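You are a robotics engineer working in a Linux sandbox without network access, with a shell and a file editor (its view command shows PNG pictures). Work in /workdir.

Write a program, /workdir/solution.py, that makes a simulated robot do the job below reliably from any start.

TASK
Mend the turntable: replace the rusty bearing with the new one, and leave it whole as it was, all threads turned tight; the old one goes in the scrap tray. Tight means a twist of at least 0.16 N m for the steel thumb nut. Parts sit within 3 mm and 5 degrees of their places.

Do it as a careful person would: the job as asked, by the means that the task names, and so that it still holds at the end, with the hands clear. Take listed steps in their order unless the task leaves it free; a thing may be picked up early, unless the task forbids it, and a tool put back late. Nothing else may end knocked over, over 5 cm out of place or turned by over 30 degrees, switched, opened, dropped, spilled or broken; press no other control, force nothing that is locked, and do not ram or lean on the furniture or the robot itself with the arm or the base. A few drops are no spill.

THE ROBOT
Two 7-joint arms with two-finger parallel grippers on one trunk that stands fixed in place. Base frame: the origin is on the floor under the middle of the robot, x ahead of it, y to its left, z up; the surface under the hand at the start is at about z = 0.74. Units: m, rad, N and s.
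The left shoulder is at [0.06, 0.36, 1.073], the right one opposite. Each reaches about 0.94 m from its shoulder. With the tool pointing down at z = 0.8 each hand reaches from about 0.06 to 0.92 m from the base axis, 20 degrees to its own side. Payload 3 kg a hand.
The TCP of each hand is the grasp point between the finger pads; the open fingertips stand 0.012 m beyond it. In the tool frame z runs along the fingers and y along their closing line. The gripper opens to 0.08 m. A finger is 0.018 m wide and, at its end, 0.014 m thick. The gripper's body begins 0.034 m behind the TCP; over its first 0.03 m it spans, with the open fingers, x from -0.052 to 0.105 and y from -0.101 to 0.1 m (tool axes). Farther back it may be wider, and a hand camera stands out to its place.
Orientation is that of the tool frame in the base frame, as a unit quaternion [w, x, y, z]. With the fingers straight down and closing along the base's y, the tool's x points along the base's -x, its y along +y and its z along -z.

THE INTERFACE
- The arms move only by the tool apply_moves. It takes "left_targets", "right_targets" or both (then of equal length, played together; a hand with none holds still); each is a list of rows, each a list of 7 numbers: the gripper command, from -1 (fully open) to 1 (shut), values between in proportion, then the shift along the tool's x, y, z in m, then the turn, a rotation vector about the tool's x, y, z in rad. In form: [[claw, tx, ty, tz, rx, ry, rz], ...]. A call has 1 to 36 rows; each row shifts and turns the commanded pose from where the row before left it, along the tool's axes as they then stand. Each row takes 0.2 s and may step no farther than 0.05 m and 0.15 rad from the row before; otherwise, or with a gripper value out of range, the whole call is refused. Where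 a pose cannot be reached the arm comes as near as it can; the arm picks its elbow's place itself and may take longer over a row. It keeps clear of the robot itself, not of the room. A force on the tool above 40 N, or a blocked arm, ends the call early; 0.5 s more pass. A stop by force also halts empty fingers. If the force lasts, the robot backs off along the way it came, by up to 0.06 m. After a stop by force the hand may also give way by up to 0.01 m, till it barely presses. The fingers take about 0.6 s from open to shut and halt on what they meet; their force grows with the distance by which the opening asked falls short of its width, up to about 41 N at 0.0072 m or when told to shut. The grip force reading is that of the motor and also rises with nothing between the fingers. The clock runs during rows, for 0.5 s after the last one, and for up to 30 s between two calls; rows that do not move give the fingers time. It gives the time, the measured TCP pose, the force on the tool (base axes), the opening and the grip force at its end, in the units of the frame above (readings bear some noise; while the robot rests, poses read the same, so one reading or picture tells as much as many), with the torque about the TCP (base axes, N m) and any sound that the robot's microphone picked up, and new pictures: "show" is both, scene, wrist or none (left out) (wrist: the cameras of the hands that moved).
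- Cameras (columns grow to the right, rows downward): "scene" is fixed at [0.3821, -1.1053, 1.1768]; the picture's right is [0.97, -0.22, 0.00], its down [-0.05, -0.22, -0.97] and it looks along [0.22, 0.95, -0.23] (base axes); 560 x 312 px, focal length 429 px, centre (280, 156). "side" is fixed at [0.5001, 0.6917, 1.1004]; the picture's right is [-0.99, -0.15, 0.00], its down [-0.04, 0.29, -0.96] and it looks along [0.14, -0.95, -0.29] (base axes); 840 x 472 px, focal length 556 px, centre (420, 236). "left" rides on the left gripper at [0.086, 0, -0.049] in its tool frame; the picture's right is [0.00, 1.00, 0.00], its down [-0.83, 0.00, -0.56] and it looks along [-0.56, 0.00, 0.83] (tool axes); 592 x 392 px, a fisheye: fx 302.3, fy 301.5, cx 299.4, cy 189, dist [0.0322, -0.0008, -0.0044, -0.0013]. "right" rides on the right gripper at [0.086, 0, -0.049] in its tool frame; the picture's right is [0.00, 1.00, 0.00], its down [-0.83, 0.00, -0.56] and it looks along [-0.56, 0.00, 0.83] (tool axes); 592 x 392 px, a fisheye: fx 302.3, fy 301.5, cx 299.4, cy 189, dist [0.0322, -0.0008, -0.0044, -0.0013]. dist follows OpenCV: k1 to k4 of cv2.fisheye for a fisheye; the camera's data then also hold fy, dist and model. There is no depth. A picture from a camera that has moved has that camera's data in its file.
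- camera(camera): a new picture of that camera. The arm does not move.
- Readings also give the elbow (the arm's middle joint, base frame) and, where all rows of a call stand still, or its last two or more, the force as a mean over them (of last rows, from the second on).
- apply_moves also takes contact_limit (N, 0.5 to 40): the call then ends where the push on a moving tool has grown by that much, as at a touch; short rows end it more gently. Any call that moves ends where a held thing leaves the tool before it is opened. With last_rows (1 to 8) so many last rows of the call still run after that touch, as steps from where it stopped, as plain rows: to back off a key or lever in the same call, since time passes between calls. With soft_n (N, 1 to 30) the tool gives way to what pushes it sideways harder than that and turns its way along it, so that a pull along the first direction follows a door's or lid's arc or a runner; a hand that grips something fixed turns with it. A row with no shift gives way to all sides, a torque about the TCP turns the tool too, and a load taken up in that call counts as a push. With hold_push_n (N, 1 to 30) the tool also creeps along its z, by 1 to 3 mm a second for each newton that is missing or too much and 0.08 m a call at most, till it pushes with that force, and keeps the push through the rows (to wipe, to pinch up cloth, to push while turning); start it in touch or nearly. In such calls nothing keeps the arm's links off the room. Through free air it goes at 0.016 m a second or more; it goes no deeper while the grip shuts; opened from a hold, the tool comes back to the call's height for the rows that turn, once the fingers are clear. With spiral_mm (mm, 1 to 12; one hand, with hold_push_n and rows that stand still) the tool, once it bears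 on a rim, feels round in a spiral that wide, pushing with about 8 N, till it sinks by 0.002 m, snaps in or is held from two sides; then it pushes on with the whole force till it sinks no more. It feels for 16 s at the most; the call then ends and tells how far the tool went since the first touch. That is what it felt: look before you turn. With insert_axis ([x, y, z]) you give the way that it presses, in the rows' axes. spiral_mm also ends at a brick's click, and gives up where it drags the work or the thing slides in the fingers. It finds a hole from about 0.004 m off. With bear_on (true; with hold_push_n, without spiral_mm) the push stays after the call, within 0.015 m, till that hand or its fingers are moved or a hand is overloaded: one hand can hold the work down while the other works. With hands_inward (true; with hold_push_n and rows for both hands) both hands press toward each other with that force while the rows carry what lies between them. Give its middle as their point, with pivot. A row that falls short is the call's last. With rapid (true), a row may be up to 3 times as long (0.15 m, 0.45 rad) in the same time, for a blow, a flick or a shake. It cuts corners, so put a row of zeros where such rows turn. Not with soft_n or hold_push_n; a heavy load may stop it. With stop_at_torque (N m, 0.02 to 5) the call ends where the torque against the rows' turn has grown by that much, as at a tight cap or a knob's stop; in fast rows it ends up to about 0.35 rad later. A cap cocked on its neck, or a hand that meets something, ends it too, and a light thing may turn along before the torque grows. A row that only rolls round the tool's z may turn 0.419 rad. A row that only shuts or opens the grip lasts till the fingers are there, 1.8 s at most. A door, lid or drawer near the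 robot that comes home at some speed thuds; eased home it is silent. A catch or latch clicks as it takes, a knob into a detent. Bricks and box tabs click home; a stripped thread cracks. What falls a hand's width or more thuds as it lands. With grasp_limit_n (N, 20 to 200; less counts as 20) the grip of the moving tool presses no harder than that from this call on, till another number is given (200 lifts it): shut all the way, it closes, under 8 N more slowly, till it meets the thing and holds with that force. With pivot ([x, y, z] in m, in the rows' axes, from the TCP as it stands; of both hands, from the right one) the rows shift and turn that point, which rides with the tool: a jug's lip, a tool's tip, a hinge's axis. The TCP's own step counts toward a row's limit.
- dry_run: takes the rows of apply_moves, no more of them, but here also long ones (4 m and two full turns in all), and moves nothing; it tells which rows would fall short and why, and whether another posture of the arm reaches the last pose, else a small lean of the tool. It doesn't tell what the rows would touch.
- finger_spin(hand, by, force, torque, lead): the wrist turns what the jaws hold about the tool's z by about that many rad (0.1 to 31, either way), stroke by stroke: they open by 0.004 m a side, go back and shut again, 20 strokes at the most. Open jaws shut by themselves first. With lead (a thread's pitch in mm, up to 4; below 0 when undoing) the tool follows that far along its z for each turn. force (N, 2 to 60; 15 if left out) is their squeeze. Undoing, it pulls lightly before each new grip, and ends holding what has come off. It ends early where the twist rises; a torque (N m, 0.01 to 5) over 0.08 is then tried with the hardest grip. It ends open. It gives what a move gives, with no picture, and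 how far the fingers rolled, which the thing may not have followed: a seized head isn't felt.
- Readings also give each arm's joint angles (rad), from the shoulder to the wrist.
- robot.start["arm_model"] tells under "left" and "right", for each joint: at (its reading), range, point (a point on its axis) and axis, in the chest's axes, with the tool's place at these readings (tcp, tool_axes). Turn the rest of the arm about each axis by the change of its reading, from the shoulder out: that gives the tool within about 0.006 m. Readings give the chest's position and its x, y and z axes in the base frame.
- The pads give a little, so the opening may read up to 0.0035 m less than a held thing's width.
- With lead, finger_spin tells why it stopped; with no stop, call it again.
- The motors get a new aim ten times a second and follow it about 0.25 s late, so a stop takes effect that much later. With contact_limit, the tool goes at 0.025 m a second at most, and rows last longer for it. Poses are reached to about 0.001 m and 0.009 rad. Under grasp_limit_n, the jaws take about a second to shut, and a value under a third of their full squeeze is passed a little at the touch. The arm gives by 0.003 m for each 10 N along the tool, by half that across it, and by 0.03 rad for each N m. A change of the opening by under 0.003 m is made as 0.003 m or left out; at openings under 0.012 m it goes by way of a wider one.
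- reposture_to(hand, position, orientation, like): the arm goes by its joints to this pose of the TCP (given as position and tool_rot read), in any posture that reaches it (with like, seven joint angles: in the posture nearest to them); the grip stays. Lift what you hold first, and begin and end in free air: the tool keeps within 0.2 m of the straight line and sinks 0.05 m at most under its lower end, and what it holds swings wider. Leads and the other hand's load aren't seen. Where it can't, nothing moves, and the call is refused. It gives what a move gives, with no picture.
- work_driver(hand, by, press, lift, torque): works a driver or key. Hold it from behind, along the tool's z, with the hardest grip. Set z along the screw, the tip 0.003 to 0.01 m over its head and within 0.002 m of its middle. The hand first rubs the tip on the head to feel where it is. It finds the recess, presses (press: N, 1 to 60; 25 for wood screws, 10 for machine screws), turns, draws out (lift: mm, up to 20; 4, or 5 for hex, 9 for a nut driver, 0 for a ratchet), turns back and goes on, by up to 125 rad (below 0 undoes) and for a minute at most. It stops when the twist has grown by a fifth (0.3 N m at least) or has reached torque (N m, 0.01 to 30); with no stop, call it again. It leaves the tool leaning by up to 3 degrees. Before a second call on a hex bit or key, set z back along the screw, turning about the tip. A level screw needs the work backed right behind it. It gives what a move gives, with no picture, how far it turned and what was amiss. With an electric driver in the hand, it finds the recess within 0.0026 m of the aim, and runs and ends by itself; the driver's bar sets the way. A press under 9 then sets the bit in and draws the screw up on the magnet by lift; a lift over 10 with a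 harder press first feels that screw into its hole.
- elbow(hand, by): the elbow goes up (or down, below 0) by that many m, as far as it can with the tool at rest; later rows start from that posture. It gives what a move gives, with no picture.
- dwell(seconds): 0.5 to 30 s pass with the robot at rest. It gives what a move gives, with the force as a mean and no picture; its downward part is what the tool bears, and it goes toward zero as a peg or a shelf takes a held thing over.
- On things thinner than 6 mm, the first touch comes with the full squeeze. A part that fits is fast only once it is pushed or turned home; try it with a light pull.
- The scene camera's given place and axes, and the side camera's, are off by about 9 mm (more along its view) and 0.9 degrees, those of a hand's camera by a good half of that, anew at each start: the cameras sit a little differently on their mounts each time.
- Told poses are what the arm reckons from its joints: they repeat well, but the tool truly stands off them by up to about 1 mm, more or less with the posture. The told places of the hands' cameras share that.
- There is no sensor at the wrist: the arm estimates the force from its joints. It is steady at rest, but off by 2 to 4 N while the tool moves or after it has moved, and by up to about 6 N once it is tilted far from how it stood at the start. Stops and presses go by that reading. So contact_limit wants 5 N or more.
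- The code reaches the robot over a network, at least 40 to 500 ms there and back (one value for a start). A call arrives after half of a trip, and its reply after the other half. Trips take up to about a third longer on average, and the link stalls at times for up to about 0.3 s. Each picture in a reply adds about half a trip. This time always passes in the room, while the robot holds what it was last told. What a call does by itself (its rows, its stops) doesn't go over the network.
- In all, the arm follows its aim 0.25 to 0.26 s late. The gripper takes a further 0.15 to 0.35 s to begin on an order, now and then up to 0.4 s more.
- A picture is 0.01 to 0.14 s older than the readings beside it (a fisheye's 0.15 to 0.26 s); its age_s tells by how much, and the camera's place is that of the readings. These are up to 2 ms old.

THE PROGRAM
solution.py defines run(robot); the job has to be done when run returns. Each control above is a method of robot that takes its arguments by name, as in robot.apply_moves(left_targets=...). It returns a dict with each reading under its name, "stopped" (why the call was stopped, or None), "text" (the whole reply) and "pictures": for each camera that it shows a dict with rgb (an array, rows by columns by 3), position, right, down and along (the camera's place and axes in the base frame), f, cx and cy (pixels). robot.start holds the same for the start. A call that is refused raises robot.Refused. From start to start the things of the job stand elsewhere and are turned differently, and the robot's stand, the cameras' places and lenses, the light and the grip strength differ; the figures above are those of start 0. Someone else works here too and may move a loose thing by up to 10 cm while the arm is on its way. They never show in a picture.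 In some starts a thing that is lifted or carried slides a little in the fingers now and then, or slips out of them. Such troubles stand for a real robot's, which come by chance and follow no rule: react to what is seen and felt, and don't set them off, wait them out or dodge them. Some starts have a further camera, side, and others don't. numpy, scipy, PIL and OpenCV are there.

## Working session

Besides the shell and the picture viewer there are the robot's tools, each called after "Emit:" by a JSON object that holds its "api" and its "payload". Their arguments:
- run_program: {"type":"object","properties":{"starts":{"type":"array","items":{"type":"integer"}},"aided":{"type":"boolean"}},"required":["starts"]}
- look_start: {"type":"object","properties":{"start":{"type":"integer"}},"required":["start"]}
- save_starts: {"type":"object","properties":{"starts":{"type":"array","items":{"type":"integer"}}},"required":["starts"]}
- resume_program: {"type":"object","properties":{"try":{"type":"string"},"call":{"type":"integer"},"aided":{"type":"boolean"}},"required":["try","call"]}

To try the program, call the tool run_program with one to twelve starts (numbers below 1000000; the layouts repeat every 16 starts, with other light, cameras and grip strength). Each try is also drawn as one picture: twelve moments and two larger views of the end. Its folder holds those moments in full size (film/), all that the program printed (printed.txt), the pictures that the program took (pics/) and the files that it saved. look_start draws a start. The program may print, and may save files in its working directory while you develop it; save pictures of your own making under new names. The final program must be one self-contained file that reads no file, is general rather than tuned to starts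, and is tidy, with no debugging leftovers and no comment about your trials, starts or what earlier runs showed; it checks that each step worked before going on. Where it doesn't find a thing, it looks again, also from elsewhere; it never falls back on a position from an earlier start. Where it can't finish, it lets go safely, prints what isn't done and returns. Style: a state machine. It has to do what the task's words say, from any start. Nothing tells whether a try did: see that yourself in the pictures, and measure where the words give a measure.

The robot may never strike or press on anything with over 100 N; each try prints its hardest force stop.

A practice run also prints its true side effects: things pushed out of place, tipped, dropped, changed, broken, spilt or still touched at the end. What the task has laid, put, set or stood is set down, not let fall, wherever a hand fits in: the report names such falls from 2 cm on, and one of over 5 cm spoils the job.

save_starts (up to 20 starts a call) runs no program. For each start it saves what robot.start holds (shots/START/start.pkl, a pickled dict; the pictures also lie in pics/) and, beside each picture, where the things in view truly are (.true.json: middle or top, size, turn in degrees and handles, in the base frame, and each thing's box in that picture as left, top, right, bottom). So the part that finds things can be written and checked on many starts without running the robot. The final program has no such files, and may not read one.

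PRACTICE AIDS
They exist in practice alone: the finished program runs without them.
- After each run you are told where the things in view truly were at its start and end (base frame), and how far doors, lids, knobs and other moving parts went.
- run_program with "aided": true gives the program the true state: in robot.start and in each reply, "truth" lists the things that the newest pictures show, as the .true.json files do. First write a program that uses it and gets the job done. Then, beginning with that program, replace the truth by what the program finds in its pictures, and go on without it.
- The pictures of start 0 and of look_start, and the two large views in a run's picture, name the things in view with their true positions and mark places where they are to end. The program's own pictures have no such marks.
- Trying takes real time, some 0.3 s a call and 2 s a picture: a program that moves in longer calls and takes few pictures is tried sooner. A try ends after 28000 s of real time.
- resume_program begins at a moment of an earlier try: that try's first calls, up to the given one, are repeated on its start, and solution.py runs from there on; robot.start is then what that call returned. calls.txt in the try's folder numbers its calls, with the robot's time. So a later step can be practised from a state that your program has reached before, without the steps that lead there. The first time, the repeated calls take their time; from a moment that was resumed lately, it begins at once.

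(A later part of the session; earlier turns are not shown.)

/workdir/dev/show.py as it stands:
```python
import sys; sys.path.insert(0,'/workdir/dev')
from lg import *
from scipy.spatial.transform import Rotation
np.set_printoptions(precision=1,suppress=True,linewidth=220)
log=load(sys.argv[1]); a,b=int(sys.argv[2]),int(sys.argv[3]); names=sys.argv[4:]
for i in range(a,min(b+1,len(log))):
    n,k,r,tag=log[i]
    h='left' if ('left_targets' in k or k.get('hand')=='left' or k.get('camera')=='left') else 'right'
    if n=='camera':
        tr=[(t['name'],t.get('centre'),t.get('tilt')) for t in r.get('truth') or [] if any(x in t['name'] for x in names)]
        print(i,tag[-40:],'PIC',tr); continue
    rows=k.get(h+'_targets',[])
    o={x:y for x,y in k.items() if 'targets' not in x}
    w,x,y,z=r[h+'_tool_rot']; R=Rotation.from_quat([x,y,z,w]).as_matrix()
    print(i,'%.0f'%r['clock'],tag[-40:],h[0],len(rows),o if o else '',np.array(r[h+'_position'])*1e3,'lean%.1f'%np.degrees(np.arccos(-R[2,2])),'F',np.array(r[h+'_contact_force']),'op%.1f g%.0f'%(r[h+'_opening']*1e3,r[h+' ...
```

Emit:
{"api": "run_program", "payload": {"starts": [1,6,7,8,9,10], "aided": true}}

```text
start 1: the program ran to its end; ended at 392 s after 223 calls; force stops 0; side effects: turn sleeve on the floor; picture: runs/023_start1/film.png
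truly, at the start (base frame, m): turntable base middle [0.626, -0.013, 0.802], turned -114.0 degrees; new bearing middle [0.655, 0.157, 0.75], turned -112.0 degrees; black index disc middle [0.626, -0.013, 0.791], turned -114.0 degrees; brass sleeve middle [0.626, -0.013, 0.807], turned -114.0 degrees; white platter middle [0.626, -0.013, 0.822], turned -114.0 degrees; blue collar middle [0.626, -0.013, 0.833], turned -114.0 degrees; steel thumb nut middle [0.626, -0.013, 0.847], turned -114.0 degrees; red dust cap middle [0.626, -0.013, 0.863], turned -114.0 degrees; rusty bearing middle [0.626, -0.013, 0.778], turned -114.0 degrees; turn scrap top [0.676, -0.212, 0.744], turned -53.0 degrees; spares tray middle [0.655, 0.157, 0.748], turned -112.0 degrees; folded teal t-shirt middle [0.555, -0.414, 0.771], turned -89.0 degrees; cube care case middle [0.58, 0.35, 0.752], turned -90.0 degrees; folded teal t-shirt middle [0.565, -0.41, 0.75], turned -91.0 degrees; orange cloth middle [0.811, 0.286, 0.755], its own corners [[0.779, 0.386, 0.741], [0.813, 0.312, 0.741], [0.888, 0.224, 0.741], [0.857, 0.325, 0.742]], 27% lying open; scrap tray middle [0.676, -0.212, 0.748], turned -53.0 degrees
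truly, at the end (base frame, m): turntable base middle [0.626, -0.013, 0.802], turned -114.0 degrees; new bearing middle [0.655, 0.157, 0.75], turned -112.0 degrees; black index disc middle [0.626, -0.013, 0.791], turned -114.0 degrees; brass sleeve middle [0.662, 0.65, 0.009], turned -134.0 degrees; white platter middle [0.567, -0.142, 0.746], turned -93.0 degrees; blue collar middle [0.545, 0.037, 0.745], turned -149.0 degrees; steel thumb nut middle [0.526, -0.082, 0.747], turned 166.0 degrees; red dust cap middle [0.537, -0.013, 0.748], turned -108.0 degrees; rusty bearing middle [0.626, -0.013, 0.778], turned -114.0 degrees; turn scrap top [0.676, -0.212, 0.744], turned -53.0 degrees; red oil dropper middle [0.503, 0.5, 0.771], turned -90.0 degrees; blue dropper cap middle [0.452, 0.5, 0.751], turned -90.0 degrees; yellow tension key middle [0.555, 0.5, 0.763], turned -90.0 degrees; folded teal t-shirt middle [0.555, -0.414, 0.771], turned -89.0 degrees; folded teal t-shirt middle [0.565, -0.41, 0.75], turned -91.0 degrees; green tin lid middle [0.613, 0.5, 0.745], turned -90.0 degrees
#93 t=176 Setback in 'take_off': induced drop of steel thumb nut at [ 0.626 -0.013  0.875]
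#101 t=188 Looking for the steel thumb nut.
#145 t=267 Setback in 'park': induced drop of brass sleeve at [ 0.514 -0.037  0.892]
#146 t=269 Looking for the brass sleeve.
#156 t=282 Setback in 'rescue': no hand can get at the brass sleeve
#157 t=285 Looking for the brass sleeve.
#165 t=295 Setback in 'rescue': no hand can get at the brass sleeve
#166 t=300 Looking for the brass sleeve.
#176 t=314 Setback in 'rescue': no hand can get at the brass sleeve
#177 t=317 Looking for the brass sleeve.
#185 t=327 Setback in 'rescue': no hand can get at the brass sleeve
#186 t=330 Looking for the brass sleeve.
#194 t=340 Setback in 'rescue': no hand can get at the brass sleeve
#195 t=345 Looking for the brass sleeve.
#203 t=354 Setback in 'rescue': no hand can get at the brass sleeve
#204 t=360 Looking for the brass sleeve.
#212 t=369 Setback in 'rescue': no hand can get at the brass sleeve
#213 t=372 Looking for the brass sleeve.
#221 t=382 Setback in 'rescue': no hand can get at the brass sleeve
#223 t=392 Not done: fit the new bearing, fit the black index disc, fit the brass sleeve, fit the white platter, fit the blue collar, fit the steel thumb nut, fit the red

start 6: the program ran to its end; ended at 616 s after 377 calls; force stops 0; side effects: none; picture: runs/023_start6/film.png
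truly, at the start (base frame, m): turntable base middle [0.633, 0.053, 0.802], turned -49.0 degrees; new bearing middle [0.661, 0.265, 0.75], turned -127.0 degrees; black index disc middle [0.633, 0.053, 0.791], turned -49.0 degrees; brass sleeve middle [0.633, 0.053, 0.807], turned -49.0 degrees; white platter middle [0.633, 0.053, 0.822], turned -49.0 degrees; blue collar middle [0.633, 0.053, 0.833], turned -49.0 degrees; steel thumb nut middle [0.633, 0.053, 0.847], turned -49.0 degrees; red dust cap middle [0.633, 0.053, 0.863], turned -49.0 degrees; rusty bearing middle [0.633, 0.053, 0.778], turned -49.0 degrees; turn scrap top [0.712, -0.096, 0.744], turned -75.0 degrees; spares tray middle [0.661, 0.265, 0.748], turned -127.0 degrees; cube care case middle [0.58, 0.45, 0.752], turned -90.0 degrees; folded teal t-shirt middle [0.555, -0.315, 0.771], turned -89.0 degrees; folded teal t-shirt middle [0.565, -0.311, 0.75], turned -91.0 degrees; trophy middle [0.715, -0.24, 0.766], turned -90.0 degrees; orange cloth middle [0.811, 0.386, 0.755], its own corners [[0.779, 0.486, 0.741], [0.813, 0.411, 0.741], [0.888, 0.324, 0.741], [0.858, 0.424, 0.742]], 27% lying open
truly, at the end (base frame, m): turntable base middle [0.633, 0.053, 0.802], turned -50.0 degrees; new bearing middle [0.634, 0.053, 0.778], turned -145.0 degrees; black index disc middle [0.634, 0.052, 0.791], turned -49.0 degrees; brass sleeve middle [0.634, 0.053, 0.807], turned -49.0 degrees; white platter middle [0.634, 0.053, 0.822], turned -49.0 degrees; blue collar middle [0.634, 0.053, 0.833], turned -49.0 degrees; steel thumb nut middle [0.633, 0.053, 0.847], turned -152.0 degrees; red dust cap middle [0.633, 0.053, 0.863], turned -49.0 degrees; rusty bearing middle [0.714, -0.096, 0.75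], turned -41.0 degrees; turn scrap top [0.712, -0.096, 0.744], turned -75.0 degrees; red oil dropper middle [0.503, 0.6, 0.771], turned -90.0 degrees; blue dropper cap middle [0.452, 0.6, 0.751], turned -90.0 degrees; yellow tension key middle [0.555, 0.6, 0.763], turned -90.0 degrees; cube care case middle [0.58, 0.45, 0.752], turned -90.0 degrees; folded teal t-shirt middle [0.555, -0.315, 0.771], turned -89.0 degrees; green tin lid middle [0.613, 0.6, 0.745], turned -90.0 degrees
#90 t=165 Setback in 'take_off': induced drop of steel thumb nut at [0.633 0.053 0.892]
#142 t=243 Setback in 'take_off': induced drop of brass sleeve at [0.634 0.054 0.867]
#180 t=305 Setback in 'take_off': induced drop of rusty bearing at [0.633 0.053 0.801]
#377 t=616 The turntable is mended.

start 7: the program ran to its end; ended at 229 s after 129 calls; force stops 0; side effects: none; picture: runs/023_start7/film.png
truly, at the start (base frame, m): turntable base middle [0.599, 0.122, 0.802], turned -105.0 degrees; new bearing middle [0.65, 0.339, 0.75], turned -87.0 degrees; black index disc middle [0.599, 0.122, 0.791], turned -105.0 degrees; brass sleeve middle [0.599, 0.122, 0.807], turned -105.0 degrees; white platter middle [0.599, 0.122, 0.822], turned -105.0 degrees; blue collar middle [0.599, 0.122, 0.833], turned -105.0 degrees; steel thumb nut middle [0.599, 0.122, 0.847], turned -105.0 degrees; red dust cap middle [0.599, 0.122, 0.863], turned -105.0 degrees; rusty bearing middle [0.599, 0.122, 0.778], turned -105.0 degrees; turn scrap top [0.671, -0.047, 0.744], turned -110.0 degrees; spares tray middle [0.65, 0.339, 0.748], turned -87.0 degrees; folded teal t-shirt middle [0.505, -0.265, 0.771], turned -89.0 degrees; trophy middle [0.665, -0.19, 0.766], turned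 -90.0 degrees; folded teal t-shirt middle [0.515, -0.261, 0.75], turned -91.0 degrees; orange cloth middle [0.761, 0.436, 0.755], its own corners [[0.729, 0.536, 0.741], [0.763, 0.461, 0.741], [0.838, 0.374, 0.741], [0.808, 0.474, 0.742]], 27% lying open; cube care case middle [0.53, 0.5, 0.752], turned -90.0 degrees
truly, at the end (base frame, m): turntable base middle [0.599, 0.122, 0.802], turned -105.0 degrees; new bearing middle [0.65, 0.339, 0.75], turned -87.0 degrees; black index disc middle [0.599, 0.122, 0.791], turned -105.0 degrees; brass sleeve middle [0.599, 0.122, 0.807], turned -105.0 degrees; white platter middle [0.599, 0.122, 0.822], turned -105.0 degrees; blue collar middle [0.599, 0.122, 0.833], turned -105.0 degrees; steel thumb nut middle [0.516, 0.11, 0.747], turned 1.0 degrees; red dust cap middle [0.519, 0.143, 0.748], turned -135.0 degrees; rusty bearing middle [0.599, 0.122, 0.778], turned -105.0 degrees; turn scrap top [0.671, -0.047, 0.744], turned -110.0 degrees; big cube core middle [0.57, -0.695, 0.779], turned -90.0 degrees; folded teal t-shirt middle [0.505, -0.265, 0.771], turned -89.0 degrees
#91 t=171 Setback in 'park': induced drop of steel thumb nut at [0.499 0.093 0.892]
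#92 t=172 Looking for the steel thumb nut.
#101 t=189 Setback in 'search': the left hand did not get where it was sent (out of reach)
#104 t=196 Looking for the steel thumb nut.
#115 t=217 Setback in 'search': the left hand did not get where it was sent (out of reach)
#117 t=218 Setback in 'regroup': the left hand did not get where it was sent (out of reach)
#119 t=220 Setback in 'regroup': the left hand did not get where it was sent (out of reach)
#121 t=222 Setback in 'regroup': the left hand did not get where it was sent (out of reach)
#123 t=224 Setback in 'regroup': the left hand did not get where it was sent (out of reach)
#125 t=226 Setback in 'regroup': the left hand did not get where it was sent (out of reach)
#127 t=227 Setback in 'regroup': the left hand did not get where it was sent (out of reach)
#129 t=229 Not done: fit the new bearing, fit the black index disc, fit the brass sleeve, fit the white platter, fit the blue collar, fit the steel thumb nut, fit the red

start 8: the program ran to its end; ended at 779 s after 474 calls; force stops 0; side effects: none; picture: runs/023_start8/film.png
truly, at the start (base frame, m): turntable base middle [0.551, 0.101, 0.802], turned -115.0 degrees; new bearing middle [0.775, 0.182, 0.75], turned -123.0 degrees; black index disc middle [0.551, 0.101, 0.791], turned -115.0 degrees; brass sleeve middle [0.551, 0.101, 0.807], turned -115.0 degrees; white platter middle [0.551, 0.101, 0.822], turned -115.0 degrees; blue collar middle [0.551, 0.101, 0.833], turned -115.0 degrees; steel thumb nut middle [0.551, 0.101, 0.847], turned -115.0 degrees; red dust cap middle [0.551, 0.101, 0.863], turned -115.0 degrees; rusty bearing middle [0.551, 0.101, 0.778], turned -115.0 degrees; turn scrap top [0.713, -0.043,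 0.744], turned -77.0 degrees; cube care case middle [0.63, 0.45, 0.752], turned -90.0 degrees; scrap tray middle [0.713, -0.043, 0.748], turned -77.0 degrees; red oil dropper middle [0.553, 0.6, 0.771], turned -90.0 degrees; yellow tension key middle [0.605, 0.6, 0.763], turned -90.0 degrees; trophy middle [0.765, -0.24, 0.766], turned -90.0 degrees; folded teal t-shirt middle [0.605, -0.315, 0.771], turned -89.0 degrees
truly, at the end (base frame, m): turntable base middle [0.553, 0.102, 0.802], turned -58.0 degrees; new bearing middle [0.554, 0.102, 0.778], turned -122.0 degrees; black index disc middle [0.553, 0.102, 0.791], turned -61.0 degrees; brass sleeve middle [0.552, 0.101, 0.807], turned -59.0 degrees; white platter middle [0.553, 0.101, 0.822], turned 116.0 degrees; blue collar middle [0.553, 0.102, 0.833], turned -45.0 degrees; steel thumb nut middle [0.553, 0.102, 0.847], turned -154.0 degrees; red dust cap middle [0.553, 0.102, 0.863], turned -101.0 degrees; rusty bearing middle [0.716, -0.041, 0.75], turned -65.0 degrees; turn scrap top [0.713, -0.043, 0.744], turned -77.0 degrees; blue dropper cap middle [0.502, 0.6, 0.751], turned -90.0 degrees; red oil dropper middle [0.553, 0.6, 0.771], turned -90.0 degrees; yellow tension key middle [0.605, 0.6, 0.763], turned -90.0 degrees; cube care case middle [0.63, 0.45, 0.752], turned -90.0 degrees
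#88 t=161 Setback in 'take_off': induced drop of steel thumb nut at [0.551 0.101 0.892]
#100 t=173 Setback in 'take_off': the steel thumb nut does not come off
#296 t=502 Setback in 'fit': induced drop of white platter at [0.52  0.09  0.892]
#299 t=505 Looking for the white platter.
#353 t=588 Setback in 'fetch': induced drop of blue collar at [0.602 0.001 0.892]
#354 t=589 Looking for the blue collar.
#474 t=779 The turntable is mended.

start 9: the program ran to its end; ended at 719 s after 422 calls; force stops 0; side effects: none; picture: runs/023_start9/film.png
truly, at the start (base frame, m): turntable base middle [0.543, -0.043, 0.802], turned -90.0 degrees; new bearing middle [0.521, 0.151, 0.75], turned -103.0 degrees; black index disc middle [0.543, -0.043, 0.791], turned -90.0 degrees; brass sleeve middle [0.543, -0.043, 0.807], turned -90.0 degrees; white platter middle [0.543, -0.043, 0.822], turned -90.0 degrees; blue collar middle [0.543, -0.043, 0.833], turned -90.0 degrees; steel thumb nut middle [0.543, -0.043, 0.847], turned -90.0 degrees; red dust cap middle [0.543, -0.043, 0.863], turned -90.0 degrees; rusty bearing middle [0.543, -0.043, 0.778], turned -90.0 degrees; turn scrap top [0.532, -0.167, 0.744], turned -91.0 degrees; spares tray middle [0.521, 0.151, 0.748], turned -103.0 degrees; trophy middle [0.615, -0.34, 0.766], turned -90.0 degrees; medal middle [0.685, -0.34, 0.749], turned -86.0 degrees; cube care case middle [0.48, 0.35, 0.752], turned -90.0 degrees; scrap tray middle [0.532, -0.167, 0.748], turned -91.0 degrees; gift box middle [0.665, -0.45, 0.76], turned -90.0 degrees
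truly, at the end (base frame, m): turntable base middle [0.543, -0.043, 0.802], turned -90.0 degrees; new bearing middle [0.542, -0.043, 0.778], turned -132.0 degrees; black index disc middle [0.543, -0.043, 0.791], turned -43.0 degrees; brass sleeve middle [0.542, -0.043, 0.807], turned -80.0 degrees; white platter middle [0.542, -0.043, 0.822], turned -90.0 degrees; blue collar middle [0.543, -0.043, 0.833], turned -93.0 degrees; steel thumb nut middle [0.543, -0.043, 0.847], turned -173.0 degrees; red dust cap middle [0.543, -0.043, 0.863], turned -74.0 degrees; rusty bearing middle [0.532, -0.165, 0.75], turned 19.0 degrees; turn scrap top [0.532, -0.167, 0.744], turned -91.0 degrees; red oil dropper middle [0.403, 0.5, 0.771], turned -90.0 degrees; yellow tension key middle [0.455, 0.5, 0.763], turned -90.0 degrees; folded teal t-shirt middle [0.455, -0.415, 0.771], turned -89.0 degrees; blue dropper cap middle [0.352, 0.5, 0.751], turned -90.0 degrees; green tin lid middle [0.513, 0.5, 0.745], turned -90.0 degrees; folded teal t-shirt middle [0.465, -0.411, 0.75], turned -91.0 degrees
#94 t=180 Setback in 'park': induced drop of steel thumb nut at [ 0.452 -0.093  0.891]
#95 t=182 Looking for the steel thumb nut.
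#184 t=341 Setback in 'fetch': induced drop of new bearing at [0.52  0.15  0.815]
#186 t=346 Looking for the new bearing.
#236 t=424 Setback in 'fit': induced drop of black index disc at [ 0.489 -0.016  0.893]
#237 t=426 Looking for the black index disc.
#395 t=680 Looking for the red dust cap.
#422 t=718 The turntable is mended.

start 10: the program ran to its end; ended at 540 s after 296 calls; force stops 0; side effects: none; picture: runs/023_start10/film.png
truly, at the start (base frame, m): turntable base middle [0.605, 0.114, 0.802], turned -115.0 degrees; new bearing middle [0.637, 0.323, 0.75], turned -76.0 degrees; black index disc middle [0.605, 0.114, 0.791], turned -115.0 degrees; brass sleeve middle [0.605, 0.114, 0.807], turned -115.0 degrees; white platter middle [0.605, 0.114, 0.822], turned -115.0 degrees; blue collar middle [0.605, 0.114, 0.833], turned -115.0 degrees; steel thumb nut middle [0.605, 0.114, 0.847], turned -115.0 degrees; red dust cap middle [0.605, 0.114, 0.863], turned -115.0 degrees; rusty bearing middle [0.605, 0.114, 0.778], turned -115.0 degrees; turn scrap top [0.568, -0.059, 0.744], turned -85.0 degrees; spares tray middle [0.637, 0.323, 0.748], turned -76.0 degrees; folded teal t-shirt middle [0.505, -0.265, 0.771], turned -89.0 degrees; trophy middle [0.665, -0.19, 0.766], turned -90.0 degrees; cube care case middle [0.53, 0.5, 0.752], turned -90.0 degrees; folded teal t-shirt middle [0.515, -0.261, 0.75], turned -91.0 degrees; scrap tray middle [0.568, -0.059, 0.748], turned -85.0 degrees
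truly, at the end (base frame, m): turntable base middle [0.612, 0.097, 0.802], turned -103.0 degrees; new bearing middle [0.612, 0.098, 0.778], turned -98.0 degrees; black index disc middle [0.433, 0.241, 0.747], turned -137.0 degrees; brass sleeve middle [0.563, 0.257, 0.749], turned -123.0 degrees; white platter middle [0.463, 0.007, 0.746], turned -124.0 degrees; blue collar middle [0.502, 0.067, 0.745], turned -117.0 degrees; steel thumb nut middle [0.542, 0.187, 0.747], turned 39.0 degrees; red dust cap middle [0.515, 0.124, 0.748], turned -147.0 degrees; rusty bearing middle [0.566, -0.06, 0.75], turned -150.0 degrees; turn scrap top [0.568, -0.06, 0.744], turned -85.0 degrees; red oil dropper middle [0.453, 0.65, 0.771], turned -90.0 degrees; cube care case middle [0.53, 0.5, 0.752], turned -90.0 degrees; blue dropper cap middle [0.402, 0.65, 0.751], turned -90.0 degrees; yellow tension key middle [0.505, 0.65, 0.763], turned -90.0 degrees; green tin lid middle [0.563, 0.65, 0.745], turned -90.0 degrees; big cube core middle [0.57, -0.695, 0.779], turned -90.0 degrees
#88 t=178 Setback in 'take_off': induced drop of steel thumb nut at [0.606 0.113 0.888]
#101 t=193 Setback in 'take_off': the steel thumb nut does not come off
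#117 t=218 Setback in 'unscrew': the held part slipped out of the fingers
#273 t=509 Looking for the black index disc.
#278 t=519 Setback in 'search': the left hand did not get where it was sent (out of reach)
#280 t=521 Setback in 'regroup': the left hand did not get where it was sent (out of reach)
#282 t=523 Setback in 'regroup': the left hand did not get where it was sent (out of reach)
#284 t=525 Setback in 'regroup': the left hand did not get where it was sent (out of reach)
#286 t=527 Setback in 'regroup': the left hand did not get where it was sent (out of reach)
#288 t=529 Setback in 'regroup': the left hand did not get where it was sent (out of reach)
#290 t=531 Setback in 'regroup': the left hand did not get where it was sent (out of reach)
#292 t=532 Setback in 'regroup': the left hand did not get where it was sent (out of reach)
#294 t=534 Setback in 'regroup': the left hand did not get where it was sent (out of reach)
#296 t=540 Not done: fit the black index disc, fit the brass sleeve, fit the white platter, fit the blue collar, fit the steel thumb nut, fit the red dust cap, tighten th
```

```bash
cd /workdir; for s in 1 7 8 9 10; do echo "== $s"; cut -c1-170 runs/023_start$s/notes.txt | grep -v "twist\|  held\|pop" | head -24; done; python3 dev/show.py 023_start7 96 119 nut
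```

```text
== 1
#93 t=176 Setback in 'take_off': induced drop of steel thumb nut at [ 0.626 -0.013  0.875]
     down steel thumb nut 9.0
#101 t=188 Looking for the steel thumb nut.
     fallen steel thumb nut [ 0.526 -0.081  0.75 ] 4 0.58
        truly [0.526, -0.082, 0.747] 0
       #143 t=265 park/set_down/travel/move/play/play ['heard: thud']
       #144 t=266 park/set_down/travel/move/play/play ['heard: thud, thud, thud']
#145 t=267 Setback in 'park': induced drop of brass sleeve at [ 0.514 -0.037  0.892]
#146 t=269 Looking for the brass sleeve.
     fallen brass sleeve [0.49  0.28  0.763] 49 0.65
        truly [0.662, 0.65, 0.009] 0
#156 t=282 Setback in 'rescue': no hand can get at the brass sleeve
#157 t=285 Looking for the brass sleeve.
     fallen brass sleeve [0.49  0.281 0.762] 46 0.67
        truly [0.662, 0.65, 0.009] 0
#165 t=295 Setback in 'rescue': no hand can get at the brass sleeve
#166 t=300 Looking for the brass sleeve.
     fallen brass sleeve [0.49  0.281 0.761] 41 0.67
        truly [0.662, 0.65, 0.009] 0
#176 t=314 Setback in 'rescue': no hand can get at the brass sleeve
#177 t=317 Looking for the brass sleeve.
     fallen brass sleeve [0.49  0.281 0.762] 42 0.65
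        truly [0.662, 0.65, 0.009] 0
#185 t=327 Setback in 'rescue': no hand can get at the brass sleeve
== 7
       #89 t=169 park/set_down/travel/move/play/play ['heard: thud']
#91 t=171 Setback in 'park': induced drop of steel thumb nut at [0.499 0.093 0.892]
#92 t=172 Looking for the steel thumb nut.
     fallen steel thumb nut [ 0.347 -0.01   0.774] 85 0.22
        truly [0.516, 0.11, 0.747] 180
       #101 t=189 search/sight_fallen/sight_fallen/look_down_on/travel/move/play/play ["left hand out of reach, approached as far as the arm can: row 8 (row 8: the arm wo
#101 t=189 Setback in 'search': the left hand did not get where it was sent (out of reach)
#104 t=196 Looking for the steel thumb nut.
     fallen steel thumb nut [ 0.347 -0.009  0.774] 84 0.21
        truly [0.516, 0.11, 0.747] 180
       #115 t=217 search/sight_fallen/sight_fallen/look_down_on/travel/move/play/play ["left hand out of reach, approached as far as the arm can: row 8 (row 8: the arm wo
#115 t=217 Setback in 'search': the left hand did not get where it was sent (out of reach)
       #117 t=218 regroup/untangle/move/play/play ["left hand out of reach, approached as far as the arm can: row 1 (row 1: the arm would meet the robot's body; short by 
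#117 t=218 Setback in 'regroup': the left hand did not get where it was sent (out of reach)
       #119 t=220 regroup/untangle/move/play/play ["left hand out of reach, approached as far as the arm can: row 1 (row 1: the arm would meet the robot's body; short by 
#119 t=220 Setback in 'regroup': the left hand did not get where it was sent (out of reach)
       #121 t=222 regroup/untangle/move/play/play ["left hand out of reach, approached as far as the arm can: row 1 (row 1: the arm would meet the robot's body; short by 
#121 t=222 Setback in 'regroup': the left hand did not get where it was sent (out of reach)
       #123 t=224 regroup/untangle/move/play/play ["left hand out of reach, approached as far as the arm can: row 1 (row 1: the arm would meet the robot's body; short by 
#123 t=224 Setback in 'regroup': the left hand did not get where it was sent (out of reach)
       #125 t=226 regroup/untangle/move/play/play ["left hand out of reach, approached as far as the arm can: row 1 (row 1: the arm would meet the robot's body; short by 
#125 t=226 Setback in 'regroup': the left hand did not get where it was sent (out of reach)
       #127 t=227 regroup/untangle/move/play/play ["left hand out of reach, approached as far as the arm can: row 1 (row 1: the arm would meet the robot's body; short by 
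#127 t=227 Setback in 'regroup': the left hand did not get where it was sent (out of reach)
== 8
#88 t=161 Setback in 'take_off': induced drop of steel thumb nut at [0.551 0.101 0.892]
#100 t=173 Setback in 'take_off': the steel thumb nut does not come off
     room new bearing left 5.7
#296 t=502 Setback in 'fit': induced drop of white platter at [0.52  0.09  0.892]
     sits white platter 0.0
#299 t=505 Looking for the white platter.
     fallen white platter [0.614 0.092 0.787] 71 0.34
        truly [0.469, 0.246, 0.746] 180
     fallen white platter [0.55  0.173 0.785] 85 0.21
        truly [0.469, 0.246, 0.746] 180
     fallen white platter [0.584 0.141 0.783] 70 0.28
        truly [0.469, 0.246, 0.746] 180
     fallen white platter [0.469 0.246 0.749] 2 0.78
        truly [0.469, 0.246, 0.746] 180
#353 t=588 Setback in 'fetch': induced drop of blue collar at [0.602 0.001 0.892]
#354 t=589 Looking for the blue collar.
     fallen blue collar [ 0.606 -0.005  0.748] 4 0.88
        truly [0.606, -0.005, 0.745] 0
     room blue collar left 11.0
       #467 t=767 fit/lower_to_seat/feel_to/lift_to/move/play/play ['heard: snap']
     cap heard: snap
#474 t=779 The turntable is mended.
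== 9
       #92 t=178 park/set_down/travel/move/play/play ['heard: thud']
#94 t=180 Setback in 'park': induced drop of steel thumb nut at [ 0.452 -0.093  0.891]
#95 t=182 Looking for the steel thumb nut.
     fallen steel thumb nut [ 0.42  -0.078  0.749] 5 0.58
        truly [0.42, -0.079, 0.747] 0
     room new bearing right 6.0
#184 t=341 Setback in 'fetch': induced drop of new bearing at [0.52  0.15  0.815]
#186 t=346 Looking for the new bearing.
     fallen new bearing [ 0.609 -0.41   0.784] 76 0.38
        truly [0.521, 0.151, 0.75] 0
     fallen new bearing [0.52  0.152 0.751] 2 0.88
        truly [0.521, 0.151, 0.75] 0
     room new bearing right 5.5
#236 t=424 Setback in 'fit': induced drop of black index disc at [ 0.489 -0.016  0.893]
#237 t=426 Looking for the black index disc.
     fallen black index disc [ 0.431 -0.032  0.748] 3 0.73
        truly [0.432, -0.033, 0.747] 180
     room black index disc right 2.1
#395 t=680 Looking for the red dust cap.
     fallen red dust cap [0.478 0.03  0.75 ] 0 0.89
        truly [0.479, 0.029, 0.748] 0
       #415 t=708 fit/lower_to_seat/feel_to/lift_to/move/play/play ['heard: snap']
     cap heard: snap
#422 t=718 The turntable is mended.
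== 10
#88 t=178 Setback in 'take_off': induced drop of steel thumb nut at [0.606 0.113 0.888]
#101 t=193 Setback in 'take_off': the steel thumb nut does not come off
       #117 t=218 unscrew/turn_nut/move/play/play ['stopped in row 8 (left hand): the held thing left the tool; the commanded pose is now the measured one']
#117 t=218 Setback in 'unscrew': the held part slipped out of the fingers
     room new bearing left 5.1
#273 t=509 Looking for the black index disc.
       #278 t=519 search/sight_fallen/sight_fallen/look_down_on/travel/move/play/play ["left hand out of reach, approached as far as the arm can: row 5 (row 5: the arm wo
#278 t=519 Setback in 'search': the left hand did not get where it was sent (out of reach)
       #280 t=521 regroup/untangle/move/play/play ["left hand out of reach, approached as far as the arm can: row 1 (row 1: the arm would meet the robot's body; short by 
#280 t=521 Setback in 'regroup': the left hand did not get where it was sent (out of reach)
       #282 t=523 regroup/untangle/move/play/play ["left hand out of reach, approached as far as the arm can: row 1 (row 1: the arm would meet the robot's body; short by 
#282 t=523 Setback in 'regroup': the left hand did not get where it was sent (out of reach)
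       #284 t=525 regroup/untangle/move/play/play ["left hand out of reach, approached as far as the arm can: row 1 (row 1: the arm would meet the robot's body; short by 
#284 t=525 Setback in 'regroup': the left hand did not get where it was sent (out of reach)
       #286 t=527 regroup/untangle/move/play/play ["left hand out of reach, approached as far as the arm can: row 1 (row 1: the arm would meet the robot's body; short by 
#286 t=527 Setback in 'regroup': the left hand did not get where it was sent (out of reach)
       #288 t=529 regroup/untangle/move/play/play ["left hand out of reach, approached as far as the arm can: row 1 (row 1: the arm would meet the robot's body; short by 
#288 t=529 Setback in 'regroup': the left hand did not get where it was sent (out of reach)
       #290 t=531 regroup/untangle/move/play/play ["left hand out of reach, approached as far as the arm can: row 1 (row 1: the arm would meet the robot's body; short by 
#290 t=531 Setback in 'regroup': the left hand did not get where it was sent (out of reach)
       #292 t=532 regroup/untangle/move/play/play ["left hand out of reach, approached as far as the arm can: row 1 (row 1: the arm would meet the robot's body; short by 
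#292 t=532 Setback in 'regroup': the left hand did not get where it was sent (out of reach)
       #294 t=534 regroup/untangle/move/play/play ["left hand out of reach, approached as far as the arm can: row 1 (row 1: the arm would meet the robot's body; short by 
#294 t=534 Setback in 'regroup': the left hand did not get where it was sent (out of reach)
96 h/sight_fallen/sight_fallen/look_down_on PIC [('steel thumb nut', [0.516, 0.11, 0.747], 180)]
97 180 allen/look_down_on/travel/move/play/play l 8  [ 252.7 -122.4  891.8] lean45.2 F [1.2 3.  0.8] op79.6 g0 
98 h/sight_fallen/sight_fallen/look_down_on PIC [('steel thumb nut', [0.516, 0.11, 0.747], 180)]
99 182 allen/look_down_on/travel/move/play/play l 7  [349.1 -19.  891.9] lean45.2 F [0.5 0.6 0.6] op79.6 g0 
100 h/sight_fallen/sight_fallen/look_down_on PIC [('steel thumb nut', [0.516, 0.11, 0.747], 180)]
101 189 allen/look_down_on/travel/move/play/play l 10  [227.1 142.9 892.1] lean45.1 F [1.7 0.2 1.6] op79.6 g0 
102 190 regroup/back_off/grip/play/play l 1  [227.  142.8 892.2] lean45.1 F [1.6 0.2 1.6] op79.6 g0 
103 192 regroup/untangle/move/play/play l 7  [ 226.5  142.5 1079.5] lean45.0 F [ 2.1  2.  -1. ] op79.6 g0 
104 196 regroup/untangle l 0 {'hand': 'left', 'position': [0.5908, 0.324, 1.0172], 'orientation': [0.0, 0.001, 1.0, 0.0], 'like': [0.073, 0.014, -0.005, 2.199, -0.002, 0.93, 0.068]} [ 591.2  324.6 1017.1] lean0.1 F [-0.6  0.9  0.1] op79.6 g0 
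105 196 earch/look_down_on/travel/move/play/play l 1  [ 590.9  324.2 1017. ] lean0.2 F [-0.3  0.7  0. ] op79.6 g0 
106 198 earch/look_down_on/travel/move/play/play l 5  [ 590.8  324.1 1016.8] lean0.1 F [-0.4  0.4  0.5] op79.6 g0 
107 202 earch/look_down_on/travel/move/play/play l 13  [427.8  55.1 972.1] lean45.2 F [2.2 2.9 0.3] op79.6 g0 
108 search/look_down_on PIC [('steel thumb nut', [0.516, 0.11, 0.747], 180)]
109 204 allen/look_down_on/travel/move/play/play l 10  [228.2  57.5 891.9] lean45.0 F [2.6 1.9 1.2] op79.6 g0 
110 h/sight_fallen/sight_fallen/look_down_on PIC [('steel thumb nut', [0.516, 0.11, 0.747], 180)]
111 207 allen/look_down_on/travel/move/play/play l 9  [ 251.4 -122.1  891.4] lean45.0 F [2.  2.2 0.2] op79.6 g0 
112 h/sight_fallen/sight_fallen/look_down_on PIC [('steel thumb nut', [0.516, 0.11, 0.747], 180)]
113 210 allen/look_down_on/travel/move/play/play l 7  [349.  -18.3 892. ] lean45.0 F [0.4 0.5 1.3] op79.6 g0 
114 h/sight_fallen/sight_fallen/look_down_on PIC [('steel thumb nut', [0.516, 0.11, 0.747], 180)]
115 217 allen/look_down_on/travel/move/play/play l 10  [227.5 142.9 891.4] lean45.0 F [2.6 0.9 1.2] op79.6 g0 
116 218 regroup/back_off/grip/play/play l 1  [227.3 142.8 891.5] lean45.0 F [2.7 1.2 1. ] op79.6 g0 
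117 218 regroup/untangle/move/play/play l 7  [227.4 142.6 906.9] lean44.9 F [1.5 1.3 0.1] op79.6 g0 
118 219 regroup/back_off/grip/play/play l 1  [227.1 142.4 906.9] lean44.9 F [1.1 1.2 0.2] op79.6 g0 
119 220 regroup/untangle/move/play/play l 6  [227.2 142.5 907.9] lean45.0 F [ 0.9  1.3 -0.3] op79.6 g0 
```

```bash
cd /workdir && python3 dev/show.py 023_start8 86 112 nut base; python3 dev/show.py 023_start10 87 124 nut base
```

```text
86 159 f/ease_to/feel_to/lift_to/move/play/play l 6 {'contact_limit': 15} [550.6 101.4 892.1] lean45.0 F [ 0.  -1.   0.1] op33.1 g0 
87 159 f/ease_to/feel_to/lift_to/move/play/play l 1  [550.6 101.3 892. ] lean45.0 F [-0.1 -1.   0.3] op33.1 g0 
88 161 f/ease_to/feel_to/lift_to/move/play/play l 1  [550.6 101.3 892.1] lean45.0 F [ 0.  -1.   0.2] op0.0 g35 
89 162 regroup/back_off/let_go/grip/play/play l 1  [550.6 101.3 892.1] lean45.0 F [-0.1 -1.   0.3] op46.8 g0 
90 163 k/tops_stack/hover/travel/move/play/play l 3  [550.3 100.5 896. ] lean45.1 F [ 0.9  0.3 -2. ] op46.8 g0 
91 check_stack/tops_stack/hover PIC [('turntable base', [0.551, 0.101, 0.802], 0), ('steel thumb nut', [0.551, 0.101, 0.854], 0)]
92 164 f/tops_stack/hover/travel/move/play/play l 3  [550.5 101.3 895.9] lean45.1 F [ 0.8 -0.4 -1.1] op46.8 g0 
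93 take_off/tops_stack/hover PIC [('turntable base', [0.551, 0.101, 0.802], 0), ('steel thumb nut', [0.551, 0.101, 0.854], 0)]
94 166 take_off/move/play/play l 1  [551.4 100.8 892.1] lean45.1 F [ 1.9 -0.2 -0.3] op46.8 g0 
95 168 n/ease_to/feel_to/lift_to/move/play/play l 6 {'contact_limit': 8} [551.6 100.5 866.7] lean45.1 F [2.  0.7 0.9] op46.8 g0 
96 169 take_off/close_on/shut_on/grip/play/play l 1 {'grasp_limit_n': 200} [551.2 101.  866.7] lean45.1 F [-1.2  2.   0. ] op28.1 g46 
97 170 f/ease_to/feel_to/lift_to/move/play/play l 6 {'contact_limit': 15} [551.6 101.2 866.6] lean45.0 F [-0.1 -1.7  0.7] op28.1 g46 stopped in row 3 (left hand): the force on the tool changed by as much as was asked; the c
98 171 take_off/ease_to/lift_to/move/play/play l 1  [551.5 101.1 866.5] lean45.3 F [-1.9  0.5  8.2] op28.1 g46 
99 172 f/ease_to/feel_to/lift_to/move/play/play l 6 {'contact_limit': 15} [551.7 101.2 866.4] lean45.1 F [0.2 0.1 0.1] op28.1 g46 stopped in row 4 (left hand): the force on the tool changed by as much as was asked; the c
100 173 take_off/let_go/grip/play/play l 1  [551.7 101.2 866.5] lean45.1 F [ 0.7 -0.5  0.1] op47.2 g0 
101 174 regroup/back_off/grip/play/play l 1  [551.7 101.2 866.4] lean45.1 F [ 0.6 -0.5  0.2] op47.2 g0 
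102 176 f/ease_to/feel_to/lift_to/move/play/play l 6 {'contact_limit': 15} [551.2 101.2 892.1] lean45.1 F [ 0.5  0.7 -1.1] op47.2 g0 
103 177 k/tops_stack/hover/travel/move/play/play l 3  [550.7 100.1 896.3] lean45.1 F [ 2.  -2.   1.2] op47.2 g0 
104 check_stack/tops_stack/hover PIC [('turntable base', [0.551, 0.101, 0.802], 0), ('steel thumb nut', [0.551, 0.101, 0.854], 0)]
105 178 me_round_nut/hover/travel/move/play/play l 3  [550.7 100.1 896.3] lean45.1 F [ 1.9 -2.   1.1] op47.2 g0 
106 unscrew/come_round_nut/hover PIC [('turntable base', [0.551, 0.101, 0.802], 0), ('steel thumb nut', [0.551, 0.101, 0.854], 0)]
107 181 unscrew/come_round_nut/move/play/play l 8  [550.1 101.7 895.7] lean0.2 F [-0.2  0.  -0.5] op42.1 g0 
108 unscrew/come_round_nut PIC [('turntable base', [0.551, 0.101, 0.802], 0), ('steel thumb nut', [0.551, 0.101, 0.854], 0)]
109 184 unscrew/come_round_nut/move/play/play l 10  [550.8 101.  895.8] lean0.3 F [-0.4  0.4 -0.4] op42.1 g0 
110 unscrew/come_round_nut PIC [('turntable base', [0.551, 0.101, 0.802], 0), ('steel thumb nut', [0.551, 0.101, 0.854], 0)]
111 185 unscrew/come_round_nut/move/play/play l 3  [550.3 100.5 895.8] lean0.1 F [ 0.9  1.5 -0.2] op42.1 g0 
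112 186 unscrew/come_round_nut/move/play/play l 1  [551.9 101.3 896.8] lean0.1 F [ 0.3  0.1 -0.4] op42.1 g0 
87 176 f/ease_to/feel_to/lift_to/move/play/play l 1  [605.8 113.4 887.8] lean45.1 F [ 1.5  0.3 -0.8] op33.1 g0 
88 178 f/ease_to/feel_to/lift_to/move/play/play l 1  [605.7 113.4 887.7] lean45.1 F [ 1.5  0.3 -0.9] op0.0 g34 
89 179 regroup/back_off/let_go/grip/play/play l 1  [605.8 113.4 887.7] lean45.1 F [ 1.4  0.3 -0.8] op46.9 g0 
90 180 f/ease_to/feel_to/lift_to/move/play/play l 1 {'contact_limit': 15} [605.7 113.5 891.4] lean45.1 F [ 1.3  0.  -0.2] op46.9 g0 
91 181 k/tops_stack/hover/travel/move/play/play l 3  [605.3 114.3 895.6] lean45.0 F [2.7 0.6 0.4] op46.9 g0 
92 check_stack/tops_stack/hover PIC [('turntable base', [0.605, 0.114, 0.802], 0), ('steel thumb nut', [0.605, 0.114, 0.854], 0)]
93 183 f/tops_stack/hover/travel/move/play/play l 3  [605.3 114.2 895.6] lean45.0 F [2.8 0.6 0.3] op46.9 g0 
94 take_off/tops_stack/hover PIC [('turntable base', [0.605, 0.114, 0.802], 0), ('steel thumb nut', [0.605, 0.114, 0.854], 0)]
95 185 take_off/move/play/play l 1  [605.4 113.1 891.3] lean45.0 F [1.9 0.8 0.3] op46.9 g0 
96 187 n/ease_to/feel_to/lift_to/move/play/play l 6 {'contact_limit': 8} [605.5 113.  867.3] lean45.0 F [1.  1.1 1.3] op46.9 g0 
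97 188 take_off/close_on/shut_on/grip/play/play l 1 {'grasp_limit_n': 200} [605.3 113.9 866.5] lean45.0 F [-1.5  2.8  0.7] op28.2 g46 
98 189 f/ease_to/feel_to/lift_to/move/play/play l 6 {'contact_limit': 15} [605.3 113.9 866.5] lean45.0 F [-0.4  0.7 -0.1] op28.2 g46 stopped in row 3 (left hand): the force on the tool changed by as much as was asked; the c
99 190 take_off/ease_to/lift_to/move/play/play l 1  [605.3 113.9 866.5] lean45.1 F [-1.9  2.1  8. ] op28.2 g46 
100 192 f/ease_to/feel_to/lift_to/move/play/play l 6 {'contact_limit': 15} [605.4 113.9 866.4] lean45.0 F [0.6 1.5 0. ] op28.2 g46 stopped in row 4 (left hand): the force on the tool changed by as much as was asked; the c
101 193 take_off/let_go/grip/play/play l 1  [605.4 113.9 866.4] lean45.0 F [1.3 1.1 0.3] op47.2 g0 
102 194 regroup/back_off/grip/play/play l 1  [605.4 113.9 866.4] lean45.0 F [1.4 1.2 0.3] op47.2 g0 
103 196 f/ease_to/feel_to/lift_to/move/play/play l 6 {'contact_limit': 15} [605.4 112.6 891.9] lean45.0 F [ 1.5  0.5 -1. ] op47.2 g0 
104 198 k/tops_stack/hover/travel/move/play/play l 3  [605.2 113.  896.4] lean45.0 F [ 1.9  1.1 -0.6] op47.2 g0 
105 check_stack/tops_stack/hover PIC [('turntable base', [0.605, 0.114, 0.802], 0), ('steel thumb nut', [0.605, 0.114, 0.854], 0)]
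106 200 me_round_nut/hover/travel/move/play/play l 3  [605.7 113.6 896.3] lean45.0 F [ 1.8  1.4 -0.4] op47.2 g0 
107 unscrew/come_round_nut/hover PIC [('turntable base', [0.605, 0.114, 0.802], 0), ('steel thumb nut', [0.605, 0.114, 0.854], 0)]
108 202 unscrew/come_round_nut/move/play/play l 8  [605.5 113.4 895.8] lean0.3 F [ 1.6  0.6 -1.3] op42.2 g0 
109 unscrew/come_round_nut PIC [('turntable base', [0.605, 0.114, 0.802], 0), ('steel thumb nut', [0.605, 0.114, 0.854], 0)]
110 206 unscrew/come_round_nut/move/play/play l 10  [605.8 113.4 896.2] lean0.2 F [ 0.5 -1.1 -2.2] op42.2 g0 
111 unscrew/come_round_nut PIC [('turntable base', [0.605, 0.114, 0.802], 0), ('steel thumb nut', [0.605, 0.114, 0.854], 0)]
112 207 unscrew/come_round_nut/move/play/play l 3  [605.5 113.9 895.9] lean0.2 F [-0.8 -1.6 -1.4] op42.2 g0 
113 208 unscrew/come_round_nut/move/play/play l 1  [606.2 113.1 896. ] lean0.3 F [-1.3 -1.7 -1.5] op42.2 g0 
114 211 t/ease_to/feel_to/lift_to/move/play/play l 9 {'contact_limit': 8} [606.2 113.1 853.7] lean0.3 F [-0.7 -1.  -0.2] op42.2 g0 
115 213 unscrew/turn_nut/grip_nut/move/play/play l 9  [606.5 113.  854.1] lean0.4 F [ 1.4  1.7 -0.1] op42.2 g0 
116 215 turn_nut/grip_nut/shut_on/grip/play/play l 1 {'grasp_limit_n': 200} [606.5 113.1 854.1] lean0.5 F [ 1.   1.  -0.6] op28.2 g46 
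117 218 unscrew/turn_nut/move/play/play l 12  [606.2 119.7 853.6] lean0.4 F [-0.6  1.8 -0.5] op0.0 g33 stopped in row 8 (left hand): the held thing left the tool; the commanded pose is now the 
118 219 regroup/back_off/grip/play/play l 1  [606.1 119.6 853.5] lean0.4 F [ 0.  -0.5 -0.9] op41.8 g0 
119 221 f/ease_to/feel_to/lift_to/move/play/play l 8 {'contact_limit': 15} [606.3 119.2 892.6] lean0.4 F [ 0.5 -1.1 -0.3] op41.8 g0 
120 225 _base/look_down_on/travel/move/play/play l 14  [ 577.5   93.  1080.3] lean45.1 F [3.  0.  0.6] op41.8 g0 
121 regroup/find_base/look_down_on PIC [('turntable base', [0.612, 0.098, 0.802], 0), ('steel thumb nut', [0.612, 0.098, 0.854], 0)]
122 229 me_round_nut/hover/travel/move/play/play l 9  [612.5  97.  895.8] lean45.2 F [ 3.6  2.1 -0.1] op41.8 g0 
123 unscrew/come_round_nut/hover PIC [('turntable base', [0.612, 0.098, 0.802], 0), ('steel thumb nut', [0.612, 0.098, 0.854], 0)]
124 231 unscrew/come_round_nut/move/play/play l 8  [612.6  97.  896.1] lean0.2 F [-0.4 -0.4 -1. ] op41.8 g0 
```

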